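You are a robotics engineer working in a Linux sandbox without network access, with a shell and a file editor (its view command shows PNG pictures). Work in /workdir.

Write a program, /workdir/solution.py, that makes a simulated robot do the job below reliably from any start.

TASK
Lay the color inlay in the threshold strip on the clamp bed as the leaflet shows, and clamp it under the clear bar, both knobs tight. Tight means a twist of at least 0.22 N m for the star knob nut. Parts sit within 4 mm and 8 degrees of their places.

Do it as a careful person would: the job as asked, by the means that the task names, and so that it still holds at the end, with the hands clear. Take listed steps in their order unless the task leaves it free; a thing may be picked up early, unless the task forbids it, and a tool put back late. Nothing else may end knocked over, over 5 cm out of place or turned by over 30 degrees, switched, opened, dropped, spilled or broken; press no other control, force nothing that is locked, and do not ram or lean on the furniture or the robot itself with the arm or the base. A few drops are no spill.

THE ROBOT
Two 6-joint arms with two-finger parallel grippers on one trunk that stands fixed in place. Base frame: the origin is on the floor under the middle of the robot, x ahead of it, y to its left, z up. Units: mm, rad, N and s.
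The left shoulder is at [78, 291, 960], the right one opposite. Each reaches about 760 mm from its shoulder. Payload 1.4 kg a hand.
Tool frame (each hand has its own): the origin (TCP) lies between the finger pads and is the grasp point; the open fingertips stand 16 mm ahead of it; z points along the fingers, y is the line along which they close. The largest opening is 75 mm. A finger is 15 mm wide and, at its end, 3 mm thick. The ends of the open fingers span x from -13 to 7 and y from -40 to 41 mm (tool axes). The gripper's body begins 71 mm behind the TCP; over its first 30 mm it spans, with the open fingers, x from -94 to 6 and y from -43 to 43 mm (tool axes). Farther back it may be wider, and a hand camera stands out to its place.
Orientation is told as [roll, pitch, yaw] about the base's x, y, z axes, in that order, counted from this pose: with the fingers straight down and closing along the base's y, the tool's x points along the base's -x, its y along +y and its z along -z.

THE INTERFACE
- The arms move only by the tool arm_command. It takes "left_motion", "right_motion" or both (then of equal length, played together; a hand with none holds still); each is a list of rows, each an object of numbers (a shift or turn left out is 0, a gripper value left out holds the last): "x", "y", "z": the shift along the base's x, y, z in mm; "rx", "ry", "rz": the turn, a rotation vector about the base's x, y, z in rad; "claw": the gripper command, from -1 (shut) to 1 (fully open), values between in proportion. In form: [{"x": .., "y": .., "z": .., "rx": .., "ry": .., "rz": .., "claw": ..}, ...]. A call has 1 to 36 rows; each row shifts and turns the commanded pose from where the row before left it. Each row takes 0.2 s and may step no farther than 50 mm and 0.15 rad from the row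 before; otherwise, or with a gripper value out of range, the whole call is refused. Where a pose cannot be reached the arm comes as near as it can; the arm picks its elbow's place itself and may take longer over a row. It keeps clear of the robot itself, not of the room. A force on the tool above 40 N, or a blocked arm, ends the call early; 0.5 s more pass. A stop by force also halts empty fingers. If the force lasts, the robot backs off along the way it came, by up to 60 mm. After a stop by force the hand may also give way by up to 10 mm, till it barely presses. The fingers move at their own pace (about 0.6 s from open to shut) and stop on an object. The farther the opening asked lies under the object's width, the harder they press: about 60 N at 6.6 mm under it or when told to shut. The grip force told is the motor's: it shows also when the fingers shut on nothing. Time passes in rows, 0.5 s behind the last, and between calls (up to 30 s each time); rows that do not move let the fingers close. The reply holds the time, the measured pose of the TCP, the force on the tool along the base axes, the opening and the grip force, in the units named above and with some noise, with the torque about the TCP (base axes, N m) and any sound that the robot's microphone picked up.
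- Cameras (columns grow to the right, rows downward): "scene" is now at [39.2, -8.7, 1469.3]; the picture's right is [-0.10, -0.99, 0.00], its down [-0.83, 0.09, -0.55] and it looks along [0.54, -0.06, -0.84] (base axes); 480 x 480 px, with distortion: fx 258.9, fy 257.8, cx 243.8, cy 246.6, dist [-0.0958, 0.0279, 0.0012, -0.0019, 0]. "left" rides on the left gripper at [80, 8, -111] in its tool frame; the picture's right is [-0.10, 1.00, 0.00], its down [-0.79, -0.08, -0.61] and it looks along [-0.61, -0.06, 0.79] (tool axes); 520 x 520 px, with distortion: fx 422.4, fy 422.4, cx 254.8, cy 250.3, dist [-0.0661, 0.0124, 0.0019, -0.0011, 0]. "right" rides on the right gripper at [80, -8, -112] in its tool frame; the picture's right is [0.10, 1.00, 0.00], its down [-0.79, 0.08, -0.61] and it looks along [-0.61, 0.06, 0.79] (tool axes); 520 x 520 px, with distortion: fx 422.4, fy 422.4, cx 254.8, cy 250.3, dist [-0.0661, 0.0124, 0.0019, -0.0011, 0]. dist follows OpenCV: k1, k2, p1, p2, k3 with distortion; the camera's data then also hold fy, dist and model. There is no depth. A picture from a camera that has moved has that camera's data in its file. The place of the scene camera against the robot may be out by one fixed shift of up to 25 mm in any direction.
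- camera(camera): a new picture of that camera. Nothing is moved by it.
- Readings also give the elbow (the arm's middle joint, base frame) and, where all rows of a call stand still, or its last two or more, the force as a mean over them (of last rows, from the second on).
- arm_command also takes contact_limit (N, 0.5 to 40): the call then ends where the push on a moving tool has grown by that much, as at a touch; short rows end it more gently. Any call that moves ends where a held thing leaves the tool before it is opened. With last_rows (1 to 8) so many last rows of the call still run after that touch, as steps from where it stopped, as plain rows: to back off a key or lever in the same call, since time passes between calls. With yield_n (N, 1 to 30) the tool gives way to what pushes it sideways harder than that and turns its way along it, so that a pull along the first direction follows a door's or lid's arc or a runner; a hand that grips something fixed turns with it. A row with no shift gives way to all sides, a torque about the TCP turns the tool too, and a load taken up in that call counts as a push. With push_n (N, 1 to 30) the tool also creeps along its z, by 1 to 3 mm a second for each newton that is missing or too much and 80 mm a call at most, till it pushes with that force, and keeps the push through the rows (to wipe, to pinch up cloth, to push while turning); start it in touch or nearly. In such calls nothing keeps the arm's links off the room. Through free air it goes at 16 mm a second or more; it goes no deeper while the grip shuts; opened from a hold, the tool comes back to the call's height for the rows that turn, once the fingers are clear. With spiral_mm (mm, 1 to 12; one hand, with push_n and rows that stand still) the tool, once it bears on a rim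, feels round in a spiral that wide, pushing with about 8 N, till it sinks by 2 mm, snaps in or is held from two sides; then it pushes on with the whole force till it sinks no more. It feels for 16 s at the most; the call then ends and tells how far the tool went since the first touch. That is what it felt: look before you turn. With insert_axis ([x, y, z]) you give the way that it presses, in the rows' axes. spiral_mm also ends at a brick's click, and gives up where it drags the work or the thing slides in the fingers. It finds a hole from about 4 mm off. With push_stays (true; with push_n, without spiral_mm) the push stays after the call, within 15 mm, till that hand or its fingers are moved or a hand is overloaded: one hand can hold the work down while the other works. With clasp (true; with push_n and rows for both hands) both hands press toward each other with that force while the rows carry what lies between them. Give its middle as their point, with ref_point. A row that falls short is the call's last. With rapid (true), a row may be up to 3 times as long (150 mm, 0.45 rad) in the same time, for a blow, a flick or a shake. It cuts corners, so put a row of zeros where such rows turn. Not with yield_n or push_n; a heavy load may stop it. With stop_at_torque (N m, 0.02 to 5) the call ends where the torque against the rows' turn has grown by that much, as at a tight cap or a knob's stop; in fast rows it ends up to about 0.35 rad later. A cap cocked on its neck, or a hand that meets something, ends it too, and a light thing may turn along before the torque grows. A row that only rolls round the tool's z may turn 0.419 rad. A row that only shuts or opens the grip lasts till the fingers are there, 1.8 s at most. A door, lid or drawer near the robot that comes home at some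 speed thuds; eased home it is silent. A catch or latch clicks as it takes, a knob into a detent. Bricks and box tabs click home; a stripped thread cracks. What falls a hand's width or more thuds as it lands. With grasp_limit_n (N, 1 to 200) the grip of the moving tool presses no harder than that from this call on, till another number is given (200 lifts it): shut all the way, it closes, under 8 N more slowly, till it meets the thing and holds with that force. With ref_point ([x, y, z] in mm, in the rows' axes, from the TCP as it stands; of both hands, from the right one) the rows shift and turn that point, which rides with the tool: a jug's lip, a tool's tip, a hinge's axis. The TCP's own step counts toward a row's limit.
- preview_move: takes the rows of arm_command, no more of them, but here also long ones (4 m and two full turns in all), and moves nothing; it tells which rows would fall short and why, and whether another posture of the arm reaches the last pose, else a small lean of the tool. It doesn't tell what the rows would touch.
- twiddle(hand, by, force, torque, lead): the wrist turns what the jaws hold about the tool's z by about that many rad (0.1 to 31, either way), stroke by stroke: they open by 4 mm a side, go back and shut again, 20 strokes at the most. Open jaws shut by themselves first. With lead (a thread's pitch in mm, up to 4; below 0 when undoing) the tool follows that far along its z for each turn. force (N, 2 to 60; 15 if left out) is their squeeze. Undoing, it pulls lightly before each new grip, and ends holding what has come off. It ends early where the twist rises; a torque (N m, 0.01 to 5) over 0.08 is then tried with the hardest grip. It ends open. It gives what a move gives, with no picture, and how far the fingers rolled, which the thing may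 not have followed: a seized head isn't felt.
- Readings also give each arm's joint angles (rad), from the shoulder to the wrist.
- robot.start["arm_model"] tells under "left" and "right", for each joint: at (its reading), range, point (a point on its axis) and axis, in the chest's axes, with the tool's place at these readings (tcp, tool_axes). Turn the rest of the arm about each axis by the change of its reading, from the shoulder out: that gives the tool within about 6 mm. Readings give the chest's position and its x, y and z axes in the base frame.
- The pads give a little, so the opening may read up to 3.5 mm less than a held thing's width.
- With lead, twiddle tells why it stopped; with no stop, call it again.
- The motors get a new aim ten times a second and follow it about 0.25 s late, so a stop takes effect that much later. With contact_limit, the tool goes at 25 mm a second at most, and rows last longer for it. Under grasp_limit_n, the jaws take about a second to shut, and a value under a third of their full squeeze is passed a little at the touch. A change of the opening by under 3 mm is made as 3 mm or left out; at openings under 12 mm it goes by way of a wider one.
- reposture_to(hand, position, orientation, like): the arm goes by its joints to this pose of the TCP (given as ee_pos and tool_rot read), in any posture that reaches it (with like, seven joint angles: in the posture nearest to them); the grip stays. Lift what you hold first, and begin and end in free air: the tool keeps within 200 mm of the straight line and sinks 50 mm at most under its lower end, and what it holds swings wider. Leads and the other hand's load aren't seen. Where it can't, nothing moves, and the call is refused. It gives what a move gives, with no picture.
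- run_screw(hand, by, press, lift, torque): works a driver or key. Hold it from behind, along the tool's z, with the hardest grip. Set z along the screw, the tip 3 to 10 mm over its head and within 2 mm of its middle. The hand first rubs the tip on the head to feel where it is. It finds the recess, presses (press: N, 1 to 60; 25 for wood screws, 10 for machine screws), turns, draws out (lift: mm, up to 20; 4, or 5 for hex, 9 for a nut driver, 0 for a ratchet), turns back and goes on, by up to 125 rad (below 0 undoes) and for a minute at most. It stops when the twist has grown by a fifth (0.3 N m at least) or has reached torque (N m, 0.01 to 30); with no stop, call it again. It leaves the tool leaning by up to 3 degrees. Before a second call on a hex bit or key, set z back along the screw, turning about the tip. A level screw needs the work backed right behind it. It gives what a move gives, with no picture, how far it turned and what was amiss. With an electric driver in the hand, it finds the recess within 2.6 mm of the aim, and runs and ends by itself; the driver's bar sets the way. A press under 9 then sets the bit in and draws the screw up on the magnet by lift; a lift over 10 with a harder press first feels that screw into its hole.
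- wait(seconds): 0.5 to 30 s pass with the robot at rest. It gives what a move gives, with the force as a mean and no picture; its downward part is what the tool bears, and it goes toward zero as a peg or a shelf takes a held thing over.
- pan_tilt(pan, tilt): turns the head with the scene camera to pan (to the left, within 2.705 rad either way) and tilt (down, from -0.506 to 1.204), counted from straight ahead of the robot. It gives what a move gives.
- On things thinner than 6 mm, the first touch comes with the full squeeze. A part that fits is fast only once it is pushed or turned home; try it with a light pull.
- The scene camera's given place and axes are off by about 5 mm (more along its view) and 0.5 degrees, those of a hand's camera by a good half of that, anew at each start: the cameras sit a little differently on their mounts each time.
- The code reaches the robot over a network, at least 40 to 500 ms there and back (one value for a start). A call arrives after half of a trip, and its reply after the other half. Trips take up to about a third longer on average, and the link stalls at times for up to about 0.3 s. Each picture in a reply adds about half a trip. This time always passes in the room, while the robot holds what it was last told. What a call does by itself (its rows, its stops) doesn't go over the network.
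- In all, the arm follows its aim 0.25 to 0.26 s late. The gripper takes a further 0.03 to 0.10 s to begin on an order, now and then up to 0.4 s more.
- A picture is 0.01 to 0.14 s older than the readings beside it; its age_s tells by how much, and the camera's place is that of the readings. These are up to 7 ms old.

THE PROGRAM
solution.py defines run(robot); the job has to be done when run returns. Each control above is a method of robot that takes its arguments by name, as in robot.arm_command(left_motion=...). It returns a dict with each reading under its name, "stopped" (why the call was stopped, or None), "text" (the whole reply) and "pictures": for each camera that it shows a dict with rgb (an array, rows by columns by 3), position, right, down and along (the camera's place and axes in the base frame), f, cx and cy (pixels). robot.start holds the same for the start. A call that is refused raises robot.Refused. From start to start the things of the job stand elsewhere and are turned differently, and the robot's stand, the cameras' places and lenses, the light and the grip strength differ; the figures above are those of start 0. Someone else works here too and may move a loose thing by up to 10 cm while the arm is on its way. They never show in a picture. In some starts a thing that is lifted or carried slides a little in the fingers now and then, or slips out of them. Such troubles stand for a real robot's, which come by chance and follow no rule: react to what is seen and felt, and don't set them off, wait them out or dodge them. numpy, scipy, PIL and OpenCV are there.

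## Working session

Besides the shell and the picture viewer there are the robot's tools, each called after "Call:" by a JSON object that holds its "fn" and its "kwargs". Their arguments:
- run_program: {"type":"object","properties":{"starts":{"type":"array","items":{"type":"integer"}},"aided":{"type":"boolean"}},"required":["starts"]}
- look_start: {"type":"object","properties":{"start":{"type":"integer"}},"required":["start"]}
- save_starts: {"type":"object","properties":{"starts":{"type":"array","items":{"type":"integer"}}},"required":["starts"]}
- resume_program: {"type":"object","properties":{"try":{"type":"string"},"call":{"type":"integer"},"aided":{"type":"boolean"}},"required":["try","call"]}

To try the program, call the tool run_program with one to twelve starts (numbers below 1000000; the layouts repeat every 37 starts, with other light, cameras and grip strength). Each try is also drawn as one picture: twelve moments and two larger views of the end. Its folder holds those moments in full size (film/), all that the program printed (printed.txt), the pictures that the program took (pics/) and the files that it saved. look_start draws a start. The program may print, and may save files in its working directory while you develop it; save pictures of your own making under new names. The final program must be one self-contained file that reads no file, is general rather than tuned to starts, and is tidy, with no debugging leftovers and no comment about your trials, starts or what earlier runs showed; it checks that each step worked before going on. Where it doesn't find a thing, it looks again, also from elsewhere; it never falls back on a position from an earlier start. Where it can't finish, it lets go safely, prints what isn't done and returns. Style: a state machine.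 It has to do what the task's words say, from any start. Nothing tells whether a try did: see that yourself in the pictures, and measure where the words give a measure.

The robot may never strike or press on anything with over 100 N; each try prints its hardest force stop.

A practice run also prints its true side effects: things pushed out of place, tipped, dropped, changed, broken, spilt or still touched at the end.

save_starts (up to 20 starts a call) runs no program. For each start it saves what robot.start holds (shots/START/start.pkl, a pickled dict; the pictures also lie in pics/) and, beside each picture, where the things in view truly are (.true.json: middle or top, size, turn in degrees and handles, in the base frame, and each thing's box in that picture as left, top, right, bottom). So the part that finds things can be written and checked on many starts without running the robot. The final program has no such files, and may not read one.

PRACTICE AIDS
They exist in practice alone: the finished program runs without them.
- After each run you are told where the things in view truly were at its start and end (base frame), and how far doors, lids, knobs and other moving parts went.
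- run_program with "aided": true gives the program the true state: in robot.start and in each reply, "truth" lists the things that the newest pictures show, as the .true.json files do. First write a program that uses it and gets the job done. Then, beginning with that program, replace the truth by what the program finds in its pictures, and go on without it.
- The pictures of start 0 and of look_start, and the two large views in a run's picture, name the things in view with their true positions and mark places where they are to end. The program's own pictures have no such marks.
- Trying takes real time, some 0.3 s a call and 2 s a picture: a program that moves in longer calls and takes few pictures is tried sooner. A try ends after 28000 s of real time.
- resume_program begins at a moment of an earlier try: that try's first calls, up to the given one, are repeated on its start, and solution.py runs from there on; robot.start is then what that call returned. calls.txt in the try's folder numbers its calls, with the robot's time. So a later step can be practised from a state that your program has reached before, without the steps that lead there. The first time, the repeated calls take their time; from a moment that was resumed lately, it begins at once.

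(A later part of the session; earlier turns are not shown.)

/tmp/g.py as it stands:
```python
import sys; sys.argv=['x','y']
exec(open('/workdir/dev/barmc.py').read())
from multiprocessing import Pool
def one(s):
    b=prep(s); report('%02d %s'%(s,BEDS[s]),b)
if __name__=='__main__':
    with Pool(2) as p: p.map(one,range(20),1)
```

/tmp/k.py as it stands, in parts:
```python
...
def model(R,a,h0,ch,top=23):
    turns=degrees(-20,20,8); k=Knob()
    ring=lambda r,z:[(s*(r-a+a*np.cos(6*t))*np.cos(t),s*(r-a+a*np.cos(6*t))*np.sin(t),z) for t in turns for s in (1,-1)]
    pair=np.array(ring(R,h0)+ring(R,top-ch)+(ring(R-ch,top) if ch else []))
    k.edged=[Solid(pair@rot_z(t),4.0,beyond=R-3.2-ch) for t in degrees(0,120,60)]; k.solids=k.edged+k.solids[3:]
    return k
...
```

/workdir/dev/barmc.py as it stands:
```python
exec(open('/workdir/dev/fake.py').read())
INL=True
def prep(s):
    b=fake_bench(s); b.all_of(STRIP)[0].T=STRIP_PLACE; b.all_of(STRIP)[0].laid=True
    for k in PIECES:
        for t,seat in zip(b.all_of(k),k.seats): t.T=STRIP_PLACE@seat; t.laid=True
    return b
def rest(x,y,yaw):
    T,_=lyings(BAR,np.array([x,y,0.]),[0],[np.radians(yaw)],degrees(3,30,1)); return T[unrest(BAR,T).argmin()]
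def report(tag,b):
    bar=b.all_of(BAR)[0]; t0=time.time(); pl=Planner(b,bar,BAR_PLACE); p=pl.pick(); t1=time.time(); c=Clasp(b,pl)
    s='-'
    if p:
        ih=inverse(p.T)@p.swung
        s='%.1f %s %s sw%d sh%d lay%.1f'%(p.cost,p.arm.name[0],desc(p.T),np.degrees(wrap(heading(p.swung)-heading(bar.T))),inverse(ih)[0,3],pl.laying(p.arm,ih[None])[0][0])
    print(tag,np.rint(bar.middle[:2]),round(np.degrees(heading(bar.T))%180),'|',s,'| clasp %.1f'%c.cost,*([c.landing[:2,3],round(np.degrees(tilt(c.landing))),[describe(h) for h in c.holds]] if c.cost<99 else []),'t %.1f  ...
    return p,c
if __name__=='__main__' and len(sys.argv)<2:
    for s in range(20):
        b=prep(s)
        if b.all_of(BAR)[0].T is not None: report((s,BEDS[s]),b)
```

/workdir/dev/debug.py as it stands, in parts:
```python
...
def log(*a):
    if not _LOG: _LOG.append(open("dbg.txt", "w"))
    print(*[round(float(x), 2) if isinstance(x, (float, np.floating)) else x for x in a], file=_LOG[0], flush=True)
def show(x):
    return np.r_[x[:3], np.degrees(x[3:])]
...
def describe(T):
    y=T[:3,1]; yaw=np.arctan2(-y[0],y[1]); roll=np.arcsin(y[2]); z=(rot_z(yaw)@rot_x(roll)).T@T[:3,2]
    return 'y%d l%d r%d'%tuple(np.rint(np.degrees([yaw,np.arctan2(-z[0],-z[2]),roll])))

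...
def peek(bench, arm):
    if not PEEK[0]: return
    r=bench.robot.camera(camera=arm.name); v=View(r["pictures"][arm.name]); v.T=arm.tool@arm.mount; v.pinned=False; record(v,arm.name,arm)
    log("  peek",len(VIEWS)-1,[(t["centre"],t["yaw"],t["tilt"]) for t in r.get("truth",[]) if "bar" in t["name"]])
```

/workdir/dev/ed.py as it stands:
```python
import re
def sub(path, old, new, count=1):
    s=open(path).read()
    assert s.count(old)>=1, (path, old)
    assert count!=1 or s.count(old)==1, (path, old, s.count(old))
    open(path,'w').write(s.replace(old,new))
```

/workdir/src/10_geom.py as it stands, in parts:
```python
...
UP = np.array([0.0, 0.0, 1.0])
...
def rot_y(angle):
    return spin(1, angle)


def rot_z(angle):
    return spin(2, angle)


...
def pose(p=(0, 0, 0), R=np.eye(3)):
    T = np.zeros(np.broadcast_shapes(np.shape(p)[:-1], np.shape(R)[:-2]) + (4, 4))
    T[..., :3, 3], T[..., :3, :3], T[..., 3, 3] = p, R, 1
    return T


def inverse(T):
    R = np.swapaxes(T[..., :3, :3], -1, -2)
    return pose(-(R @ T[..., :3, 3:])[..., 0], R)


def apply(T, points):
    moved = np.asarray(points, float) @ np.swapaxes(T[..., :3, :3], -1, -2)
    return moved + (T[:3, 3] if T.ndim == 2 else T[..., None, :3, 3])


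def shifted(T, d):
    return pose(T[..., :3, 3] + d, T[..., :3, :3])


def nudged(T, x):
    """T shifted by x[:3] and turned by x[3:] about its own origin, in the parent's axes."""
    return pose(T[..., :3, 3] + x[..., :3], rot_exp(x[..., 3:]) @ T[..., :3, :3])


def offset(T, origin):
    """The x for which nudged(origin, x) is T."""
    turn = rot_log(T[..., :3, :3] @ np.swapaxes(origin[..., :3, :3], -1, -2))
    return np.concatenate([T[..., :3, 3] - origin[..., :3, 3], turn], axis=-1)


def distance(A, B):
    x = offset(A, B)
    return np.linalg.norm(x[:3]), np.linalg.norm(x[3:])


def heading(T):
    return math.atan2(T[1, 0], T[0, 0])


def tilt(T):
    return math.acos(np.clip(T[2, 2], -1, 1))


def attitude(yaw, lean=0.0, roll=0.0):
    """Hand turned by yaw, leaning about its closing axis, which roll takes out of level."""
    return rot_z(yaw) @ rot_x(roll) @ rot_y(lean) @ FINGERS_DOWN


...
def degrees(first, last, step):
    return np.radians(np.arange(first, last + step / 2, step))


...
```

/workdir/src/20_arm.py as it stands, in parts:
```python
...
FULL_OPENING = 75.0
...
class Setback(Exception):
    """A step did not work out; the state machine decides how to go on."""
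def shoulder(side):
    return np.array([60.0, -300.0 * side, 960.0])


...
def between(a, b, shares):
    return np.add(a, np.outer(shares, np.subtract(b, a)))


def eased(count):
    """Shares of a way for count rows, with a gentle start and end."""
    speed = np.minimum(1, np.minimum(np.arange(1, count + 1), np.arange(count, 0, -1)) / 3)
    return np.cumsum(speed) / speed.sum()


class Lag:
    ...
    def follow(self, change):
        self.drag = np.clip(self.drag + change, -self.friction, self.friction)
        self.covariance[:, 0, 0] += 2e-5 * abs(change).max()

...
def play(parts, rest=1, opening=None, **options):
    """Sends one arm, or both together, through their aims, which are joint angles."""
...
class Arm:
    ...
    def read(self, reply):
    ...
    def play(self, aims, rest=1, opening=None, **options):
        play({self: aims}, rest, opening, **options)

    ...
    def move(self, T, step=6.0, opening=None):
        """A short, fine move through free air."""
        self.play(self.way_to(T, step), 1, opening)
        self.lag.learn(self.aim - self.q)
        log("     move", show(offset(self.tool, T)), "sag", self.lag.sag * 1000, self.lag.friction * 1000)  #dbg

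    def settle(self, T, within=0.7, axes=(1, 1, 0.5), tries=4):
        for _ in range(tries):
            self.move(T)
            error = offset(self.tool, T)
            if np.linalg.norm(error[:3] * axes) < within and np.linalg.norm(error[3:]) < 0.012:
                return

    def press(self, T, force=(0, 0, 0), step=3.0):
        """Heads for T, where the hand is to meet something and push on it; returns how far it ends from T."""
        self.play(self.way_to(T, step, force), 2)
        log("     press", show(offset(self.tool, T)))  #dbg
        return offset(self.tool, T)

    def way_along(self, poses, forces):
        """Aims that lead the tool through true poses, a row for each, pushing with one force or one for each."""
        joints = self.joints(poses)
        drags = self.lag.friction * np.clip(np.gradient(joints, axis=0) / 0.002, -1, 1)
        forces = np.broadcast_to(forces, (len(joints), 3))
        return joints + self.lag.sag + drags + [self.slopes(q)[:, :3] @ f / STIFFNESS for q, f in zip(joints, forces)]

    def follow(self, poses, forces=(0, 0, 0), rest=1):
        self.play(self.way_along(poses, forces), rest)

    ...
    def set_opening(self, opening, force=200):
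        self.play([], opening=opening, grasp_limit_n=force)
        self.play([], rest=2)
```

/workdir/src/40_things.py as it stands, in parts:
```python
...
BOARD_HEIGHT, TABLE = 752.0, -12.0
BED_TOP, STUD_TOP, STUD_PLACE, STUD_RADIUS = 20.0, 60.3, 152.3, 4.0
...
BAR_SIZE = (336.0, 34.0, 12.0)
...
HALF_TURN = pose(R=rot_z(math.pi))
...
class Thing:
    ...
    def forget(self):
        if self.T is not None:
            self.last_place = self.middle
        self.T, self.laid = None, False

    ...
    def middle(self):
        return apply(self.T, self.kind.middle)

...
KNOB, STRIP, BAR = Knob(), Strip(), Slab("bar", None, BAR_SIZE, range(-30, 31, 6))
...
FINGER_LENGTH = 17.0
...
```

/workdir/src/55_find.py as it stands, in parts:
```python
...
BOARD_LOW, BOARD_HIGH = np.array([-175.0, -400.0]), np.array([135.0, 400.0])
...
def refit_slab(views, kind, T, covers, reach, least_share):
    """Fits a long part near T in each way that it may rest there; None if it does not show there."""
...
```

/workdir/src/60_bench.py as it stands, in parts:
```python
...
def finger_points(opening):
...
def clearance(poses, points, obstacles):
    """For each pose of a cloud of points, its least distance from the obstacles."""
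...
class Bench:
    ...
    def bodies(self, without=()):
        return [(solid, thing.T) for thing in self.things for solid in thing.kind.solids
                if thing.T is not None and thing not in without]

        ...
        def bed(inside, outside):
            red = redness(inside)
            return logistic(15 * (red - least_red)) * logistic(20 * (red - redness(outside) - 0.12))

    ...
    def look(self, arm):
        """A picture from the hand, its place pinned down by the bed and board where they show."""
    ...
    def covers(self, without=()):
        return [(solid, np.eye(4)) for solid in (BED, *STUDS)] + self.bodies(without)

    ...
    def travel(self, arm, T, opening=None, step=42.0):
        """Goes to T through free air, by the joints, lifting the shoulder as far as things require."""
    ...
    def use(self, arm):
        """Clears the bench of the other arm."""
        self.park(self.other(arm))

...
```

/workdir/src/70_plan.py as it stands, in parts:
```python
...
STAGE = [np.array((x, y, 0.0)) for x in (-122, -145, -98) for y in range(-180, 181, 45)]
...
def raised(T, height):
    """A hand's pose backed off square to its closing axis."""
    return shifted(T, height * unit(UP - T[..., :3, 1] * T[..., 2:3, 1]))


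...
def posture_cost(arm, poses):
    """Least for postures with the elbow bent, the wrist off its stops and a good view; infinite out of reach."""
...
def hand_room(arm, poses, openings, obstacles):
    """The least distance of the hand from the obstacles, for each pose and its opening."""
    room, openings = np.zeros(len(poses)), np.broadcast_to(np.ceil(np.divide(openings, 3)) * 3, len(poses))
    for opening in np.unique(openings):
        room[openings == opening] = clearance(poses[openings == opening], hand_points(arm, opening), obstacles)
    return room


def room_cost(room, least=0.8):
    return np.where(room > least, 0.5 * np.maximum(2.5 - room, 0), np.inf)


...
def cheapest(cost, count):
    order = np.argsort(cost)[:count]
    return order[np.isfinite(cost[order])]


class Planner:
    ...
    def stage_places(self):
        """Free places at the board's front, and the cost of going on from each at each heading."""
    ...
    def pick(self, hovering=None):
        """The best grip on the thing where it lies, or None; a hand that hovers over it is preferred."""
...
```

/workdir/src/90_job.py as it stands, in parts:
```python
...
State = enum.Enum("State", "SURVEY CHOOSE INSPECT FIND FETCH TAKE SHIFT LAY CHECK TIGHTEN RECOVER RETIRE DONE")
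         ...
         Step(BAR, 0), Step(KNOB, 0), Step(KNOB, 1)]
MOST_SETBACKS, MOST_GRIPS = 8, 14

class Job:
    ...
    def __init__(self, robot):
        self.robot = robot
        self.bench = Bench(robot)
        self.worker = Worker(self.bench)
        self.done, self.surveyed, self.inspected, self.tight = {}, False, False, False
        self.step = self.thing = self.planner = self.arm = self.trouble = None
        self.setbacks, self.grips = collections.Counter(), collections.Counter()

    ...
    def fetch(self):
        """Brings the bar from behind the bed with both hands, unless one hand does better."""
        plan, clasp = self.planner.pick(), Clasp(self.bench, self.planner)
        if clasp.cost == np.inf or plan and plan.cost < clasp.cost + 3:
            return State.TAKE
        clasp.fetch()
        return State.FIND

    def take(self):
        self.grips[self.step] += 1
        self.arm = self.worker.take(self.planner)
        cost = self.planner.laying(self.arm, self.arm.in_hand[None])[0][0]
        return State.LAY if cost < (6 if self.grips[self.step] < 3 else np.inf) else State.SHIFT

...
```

```bash
cd /workdir && cat > src/82_clasp.py <<'E'


# ----------------------------------------------------------------- the bar behind the bed

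def leftward(bar):
    """The bar's pose with its x to the left, so that its y points toward the robot."""
    return bar.T if bar.T[1, 0] > 0 else bar.T @ HALF_TURN


def find_again(bench, bar, arms):
    """Makes sure with the hands' cameras that the bar is where it was, and measures it anew."""
    T = refit_slab([bench.look(arm) for arm in arms], BAR, bar.T, bench.covers([bar]), 14, 0.45)
    bar.forget()
    if T is None:
        raise Setback("the bar is not where it was")
    bar.T = T


class Tow:
    """One stroke of shut fingers that brings the bar to where it is easier to take.

    Hooked over its far edge, they draw it near and in line with the bed. Once it is, they push it
    by its end toward the middle between the arms.
    """

    HOOK = 12.0

    def __init__(self, bench, bar):
        self.bench, self.bar, self.cost, self.start = bench, bar, np.inf, leftward(bar)
        yaws, rolls = degrees(-180, 165, 15), degrees(0, 70, 5)
        R = attitude(yaws[:, None], 0.0, rolls)
        for (first, last, force, extra), arm in itertools.product(self.strokes(), bench.arms):
            ends = [pose(point - FINGER_LENGTH * R[..., 2], R) for point in (first, last)]
            costs = [posture_cost(arm, poses) + 3 * rolls for poses in ends]
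            for cost, poses, obstacles in zip(costs, ends, (bench.obstacles(), bench.obstacles([bar]))):
                if (can := np.isfinite(cost)).any():
                    cost[can] += room_cost(hand_room(arm, shifted(poses[can], 3 * UP), 0, obstacles))
            total = costs[0].min(axis=1) + costs[1].min(axis=1) + extra
            if total.min() < self.cost:
                yaw, self.cost, self.arm, self.force = total.argmin(), total.min(), arm, force
                self.first, self.last = (poses[yaw, cost[yaw].argmin()] for poses, cost in zip(ends, costs))
        log("tow", self.cost, *([self.arm.name, describe(self.first), self.first[:3, 3], describe(self.last), self.last[:3, 3]] if np.isfinite(self.cost) else []))  #dbg

    def strokes(self):
        """Where the fingertips might start and end, with which force, and how much less that would be worth."""
        T, (length, width, height) = self.start, BAR_SIZE
        left, right = apply(T, np.outer((1, -1), (length / 2, 0, 0)))[:, 0]
        on_table = T[2, 3] < TABLE + 2
        line = BOARD_HIGH[0] + width / 2 if on_table else np.clip(min(left, right), 80, 112)
        if max(left, right) > line + 25:
            for along in (-90, -45, 0, 40, 80, 120):
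                first = apply(T, (along * np.sign(left - right), -width / 2 - self.HOOK, height - 1))
                last = np.array([line + width / 2 + self.HOOK, first[1], TABLE * on_table + height - 1])
                if first[0] > last[0] + 12:
                    yield first, last, -2.5 * UP, 5 * (along <= 0) + abs(along - 70) / 60
            return
        aside = np.mean([apply(arm.model.base, shoulder(arm.side))[1] for arm in self.bench.arms]) - T[1, 3]
        slides = np.sign(aside) * np.arange(10, min(abs(aside), 150), 10)
        room = clearance(T @ pose(np.outer(slides, (1, 0, 0))), BAR.surface, self.bench.bodies([self.bar])) if len(slides) else []
        for slide in slides[np.cumprod(np.greater(room, 5)) > 0][3:][::-3]:
            first = apply(T, (-np.sign(slide) * (length / 2 + 14), 0, 6))
            yield first, first + (slide + 7 * np.sign(slide)) * T[:3, 0], -0.3 * UP, -abs(slide) / 20

    def draw(self):
        bench, arm, bar = self.bench, self.arm, self.bar
        bench.use(arm)
        bench.travel(arm, raised(self.first, 60), FULL_OPENING)
        find_again(bench, bar, [arm])
        first = shifted(self.first, bar.T[:3, 3] - self.start[:3, 3])
        arm.set_opening(0, 30)
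        arm.settle(shifted(first, 12 * UP), 1.5)
        arm.press(first, self.force)
        bar.forget()
        shares = np.r_[0, eased(max(8, int(distance(self.last, first)[0] / 4)))]
        arm.follow(nudged(first, np.outer(shares, offset(self.last, first))), self.force, 2)
        log("  towed", show(offset(arm.tool, self.last)))  #dbg
        arm.move(shifted(self.last, 50 * UP), 8)


class Clasp:
    """Brings the bar to the board's front, pressed end to end between the shut fingers of both hands.

    It serves where the bar lies too far off for one hand to close across it. The hands lean out to
    get there and may come more upright on the way back, so that the bar lands on an edge and settles.
    """

    FORCE, GAP, HIGH = 7.0, 9.0, STUD_TOP + 32

    def __init__(self, bench, planner):
        self.bench, self.bar = bench, planner.thing
        self.cost, options = np.inf, [self.holds_at_rest(arm) for arm in bench.arms]
        places = planner.stage_places()[:, 6] + abs(np.array(STAGE)[:, 1] - self.bar.middle[1] / 2) / 90
        for place, roll in itertools.product(cheapest(places, 7), degrees(0, 36, 12)):
            landing = pose(STAGE[place] + (6 + 15 * math.sin(roll)) * UP, rot_y(roll) @ rot_z(math.pi / 2)) @ pose(-BAR.middle)
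            costs = [cost + self.cost_along(arm, self.way(landing)[3:], holds, -1) for arm, (holds, cost) in zip(bench.arms, options)]
            cost = max(cost.min() for cost in costs) + 2 * roll + places[place] - places.min()
            if cost < self.cost:
                self.cost, self.landing = cost, landing
                self.holds = [holds[cost.argmin()] for (holds, _), cost in zip(options, costs)]
        log("clasp", self.cost, *([self.landing[:3, 3], np.degrees(tilt(self.landing)), [describe(h) for h in self.holds]] if np.isfinite(self.cost) else []))  #dbg

    def way(self, landing):
        """The bar's poses: at rest, just lifted, high up, over the bed, high in front, landed."""
        start = leftward(self.bar)
        high, front = (shifted(T, (self.HIGH - T[2, 3]) * UP) for T in (pose(start[:3, 3], rot_z(heading(start))), landing))
        return np.array([start, shifted(start, 25 * UP), high, nudged(high, offset(front, high) / 2), front, landing])

    def cost_along(self, arm, way, holds, low):
        """For each hold: the worst posture on the way, and how cramped it is at the way's low pose."""
        poses = way[:, None] @ holds
        cost = posture_cost(arm, poses).max(axis=0)
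        if (can := np.isfinite(cost)).any():
            for gap in (0, self.GAP):
                cost[can] += room_cost(hand_room(arm, poses[low, can] @ pose((-gap, 0, 0)), 0, self.bench.obstacles([self.bar]))) / 4
        return cost

    def holds_at_rest(self, arm):
        """Poses, in the bar's frame, at which a hand lays its fingers' edges flat against its end; and their costs."""
        R = attitude(0.0, 0.0, degrees(-50, 50, 2.5))
        tips = apply(pose(R=R), finger_points(0.0))
        lowest = tips[..., 2].min(axis=1)
        touch = tips[..., 2] < lowest[:, None] + BAR_SIZE[2] - 2
        at = [BAR_SIZE[0] / 2 - tips[..., 0].min(axis=1), -(tips[..., 1] * touch).sum(axis=1) / touch.sum(axis=1), 2 - lowest]
        holds = pose(R=rot_z(math.pi * (arm.side > 0))) @ pose(np.stack(at, axis=1), R)
        return holds, self.cost_along(arm, self.way(np.eye(4))[:3], holds, 0)

    def beside(self, T, hold, height):
        return raised(T @ hold @ pose((-self.GAP, 0, 0)), height)

    def lead(self, start, end, forces=(FORCE, FORCE), gaps=(0, 0)):
        """Leads both hands with the bar from one pose to another, while their force and their gap to its ends change.

        Returns the bar's middle, and whether the hands are as far apart as the bar is long.
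        """
        shares = np.r_[0, eased(max(10, int(distance(end, start)[0] / 9)))]
        poses = nudged(start, np.outer(shares, offset(end, start)))
        force, gap = between(*np.transpose([forces, gaps]), shares).T
        parts = {}
        for arm, hold in zip(self.bench.arms, self.holds):
            inward = arm.side * poses[:, :3, 0]
            parts[arm] = arm.way_along(shifted(poses @ hold, -gap[:, None] * inward), force[:, None] * inward)
        play(parts, 2)
        left, right = (apply(arm.tool @ inverse(hold), BAR.middle) for arm, hold in zip(self.bench.arms, self.holds))
        log("  clasp", *[show(offset(arm.tool, end @ hold)) for arm, hold in zip(self.bench.arms, self.holds)])  #dbg
        return (left + right) / 2, (left - right) @ end[:3, 0] > -3 * self.FORCE

    def carry(self):
        bench, bar = self.bench, self.bar
        for arm, hold in zip(bench.arms, self.holds):
            bench.travel(arm, self.beside(leftward(bar), hold, 60), FULL_OPENING)
        find_again(bench, bar, bench.arms)
        for arm, hold in zip(bench.arms, self.holds):
            arm.set_opening(0, 30)
            arm.settle(self.beside(leftward(bar), hold, 22), 2.0)
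            arm.press(self.beside(leftward(bar), hold, 0))
        find_again(bench, bar, bench.arms)
        way = self.way(self.landing)
        bar.forget()
        self.lead(way[0], way[0], (0, self.FORCE), (self.GAP, 0))
        for start, end in zip(way, way[1:]):
            bar.last_place, held = self.lead(start, end)
            [peek(bench, arm) for arm in bench.arms[:1]]  #dbg
            if not held:
                break
        self.lead(end, end, (self.FORCE, 0), (0, self.GAP))
        for arm, hold in zip(bench.arms, self.holds):
            arm.move(self.beside(end, hold, 50), 8, FULL_OPENING)
        if not held:
            raise Setback("the bar slipped from between the hands")
E
python3 - <<'E'
exec(open('dev/ed.py').read())
sub('src/90_job.py','''        """Brings the bar from behind the bed with both hands, unless one hand does better."""
        plan, clasp = self.planner.pick(), Clasp(self.bench, self.planner)
        if clasp.cost == np.inf or plan and plan.cost < clasp.cost + 3:
            return State.TAKE
        clasp.fetch()
        return State.FIND
''','''        """The bar lies behind the bed: one hand takes it there, or both bring it to the front, or it is towed first."""
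        plan, clasp = self.planner.pick(), Clasp(self.bench, self.planner)
        grip_cost = plan.cost if plan else np.inf
        if min(grip_cost, clasp.cost) > EASY and self.tows < MOST_TOWS:
            tow = Tow(self.bench, self.thing)
            if tow.cost < np.inf:
                self.tows += 1
                tow.draw()
                return State.FIND
        if grip_cost <= clasp.cost + 0.5:
            return State.TAKE
        clasp.carry()
        return State.FIND
''')
sub('src/90_job.py','MOST_SETBACKS, MOST_GRIPS = 8, 14','MOST_SETBACKS, MOST_GRIPS, MOST_TOWS, EASY = 8, 14, 8, 3.2')
sub('src/90_job.py','self.setbacks, self.grips = collections.Counter(), collections.Counter()','self.setbacks, self.grips, self.tows = collections.Counter(), collections.Counter(), 0')
sub('dev/barmc.py',"    return p,c","""    if min(p.cost if p else 99,c.cost)>EASY:
        t=Tow(b,bar); print(tag,'    tow %.1f'%t.cost,*([t.arm.name[0],describe(t.first),t.first[:3,3],describe(t.last),t.last[:3,3]] if t.cost<99 else []),flush=True)
    return p,c""")
E
OMP_NUM_THREADS=1 python3 /tmp/g.py | sort | cut -c1-190
```

```text
00 (567, -70)     tow 8.2 r y-90 l0 r55 [ 190.2 -100.9   10.4] y-90 l0 r35 [ 126.6 -100.9   24.9]
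00 (567, -70) [154. -32.] 106 | - | clasp inf t 2.3 1.2
01 (517, -20) [130. -34.] 96 | 8.8 r y66 l-54 r0 sw-29 sh-8 lay3.4 | clasp 1.9 [-146.2    0. ] 12 ['y0 l0 r-28', 'y180 l0 r30'] t 6.6 1.0
02 (517, 30) [193. -78.] 90 | - | clasp 2.6 [-124.4    0. ] 24 ['y0 l0 r-42', 'y180 l0 r40'] t 2.0 2.1
03 (517, -20) [100.   0.] 90 | 6.4 r y-96 l24 r10 sw-5 sh22 lay0.5 | clasp 1.0 [-146.2    0. ] 12 ['y0 l0 r-22', 'y180 l0 r20'] t 6.3 0.9
04 (417, -70)     tow 1.7 l y-120 l0 r20 [208.5 211.   16.8] y-120 l0 r5 [136.5 208.9  27.9]
04 (417, -70) [161. 141.] 72 | 6.9 r y72 l-36 r-3 sw0 sh-48 lay1.9 | clasp inf t 7.3 0.6
05 (517, 80) [100.   0.] 90 | 4.0 l y96 l24 r-10 sw5 sh-2 lay0.3 | clasp 1.8 [-122.  -45.] 0 ['y0 l0 r-20', 'y180 l0 r25'] t 3.1 2.0
06 (567, 30) [118. -34.] 85 | 15.4 r y61 l-54 r0 sw-23 sh68 lay3.7 | clasp 1.9 [-123.2    0. ] 12 ['y0 l0 r-40', 'y180 l0 r33'] t 3.2 0.8
07 (567, -20)     tow 9.4 r y-90 l0 r60 [ 193.7 -136.4    8.6] y-90 l0 r35 [ 131.2 -136.4   24.9]
07 (567, -20) [162. -65.] 103 | - | clasp inf t 1.8 1.3
08 (467, -20) [ 168. -116.] 89 | - | clasp 2.9 [-124.4    0. ] 24 ['y0 l0 r-35', 'y180 l0 r22'] t 2.7 2.2
09 (567, -20)     tow 7.0 r y-90 l0 r45 [ 162.  -128.2   14.8] y-90 l0 r35 [ 114.2 -128.2   24.9]
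09 (567, -20) [ 136. -160.] 76 | 15.6 r y46 l-54 r2 sw-29 sh8 lay3.6 | clasp inf t 4.0 1.0
10 (567, -20)     tow 13.6 r y-90 l0 r65 [192.5 -55.8   7.6] y-90 l0 r45 [129.  -55.8  23. ]
10 (567, -20) [159.  14.] 105 | - | clasp inf t 2.1 1.6
11 (517, 80) [ 96. 109.] 85 | 2.8 l y109 l24 r0 sw23 sh22 lay0.2 | clasp inf t 2.7 2.3
12 (567, -70)     tow 6.5 r y-90 l0 r45 [ 172.2 -134.3   16. ] y-90 l0 r30 [ 105.8 -134.3   25.7]
12 (567, -70) [ 143. -162.] 70 | 17.3 r y-116 l36 r12 sw-5 sh-79 lay0.5 | clasp inf t 3.8 0.7
13 (467, -120) [130.  10.] 86 | 1.6 r y-100 l30 r0 sw-5 sh2 lay0.3 | clasp inf t 3.3 2.7
14 (467, -20) [145.  -2.] 85 | 8.4 r y67 l-48 r7 sw-18 sh-28 lay2.9 | clasp 1.9 [-124.4    0. ] 24 ['y0 l0 r-35', 'y180 l0 r28'] t 5.9 1.1
15 (517, 30) [100.   0.] 90 | 5.5 l y96 l24 r-10 sw5 sh-62 lay0.2 | clasp 1.1 [-146.2    0. ] 12 ['y0 l0 r-20', 'y180 l0 r22'] t 5.7 1.0
16 (567, -70) [100.   0.] 90 | 13.6 r y60 l-54 r0 sw-29 sh88 lay3.7 | clasp 2.1 [-124.4    0. ] 24 ['y0 l0 r-35', 'y180 l0 r30'] t 4.3 0.8
17 (517, 30) [100.   0.] 90 | 5.5 l y96 l24 r-10 sw5 sh-62 lay0.2 | clasp 1.0 [-122.    0.] 0 ['y0 l0 r-20', 'y180 l0 r22'] t 5.7 1.0
18 (467, 80)     tow 4.6 l y-120 l0 r40 [196.8 -27.   14.8] y-120 l0 r25 [134.8 -28.9  26.4]
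18 (467, 80) [167.  -2.] 106 | 5.6 l y100 l36 r-3 sw-5 sh-59 lay0.4 | clasp 4.6 [-125.5  -45. ] 36 ['y0 l0 r-18', 'y180 l0 r40'] t 6.2 0.9
19 (517, -70) [128. -17.] 89 | 7.8 r y65 l-48 r0 sw-24 sh-27 lay2.8 | clasp 2.2 [-146.2   45. ] 12 ['y0 l0 r-33', 'y180 l0 r25'] t 5.3 0.9
```

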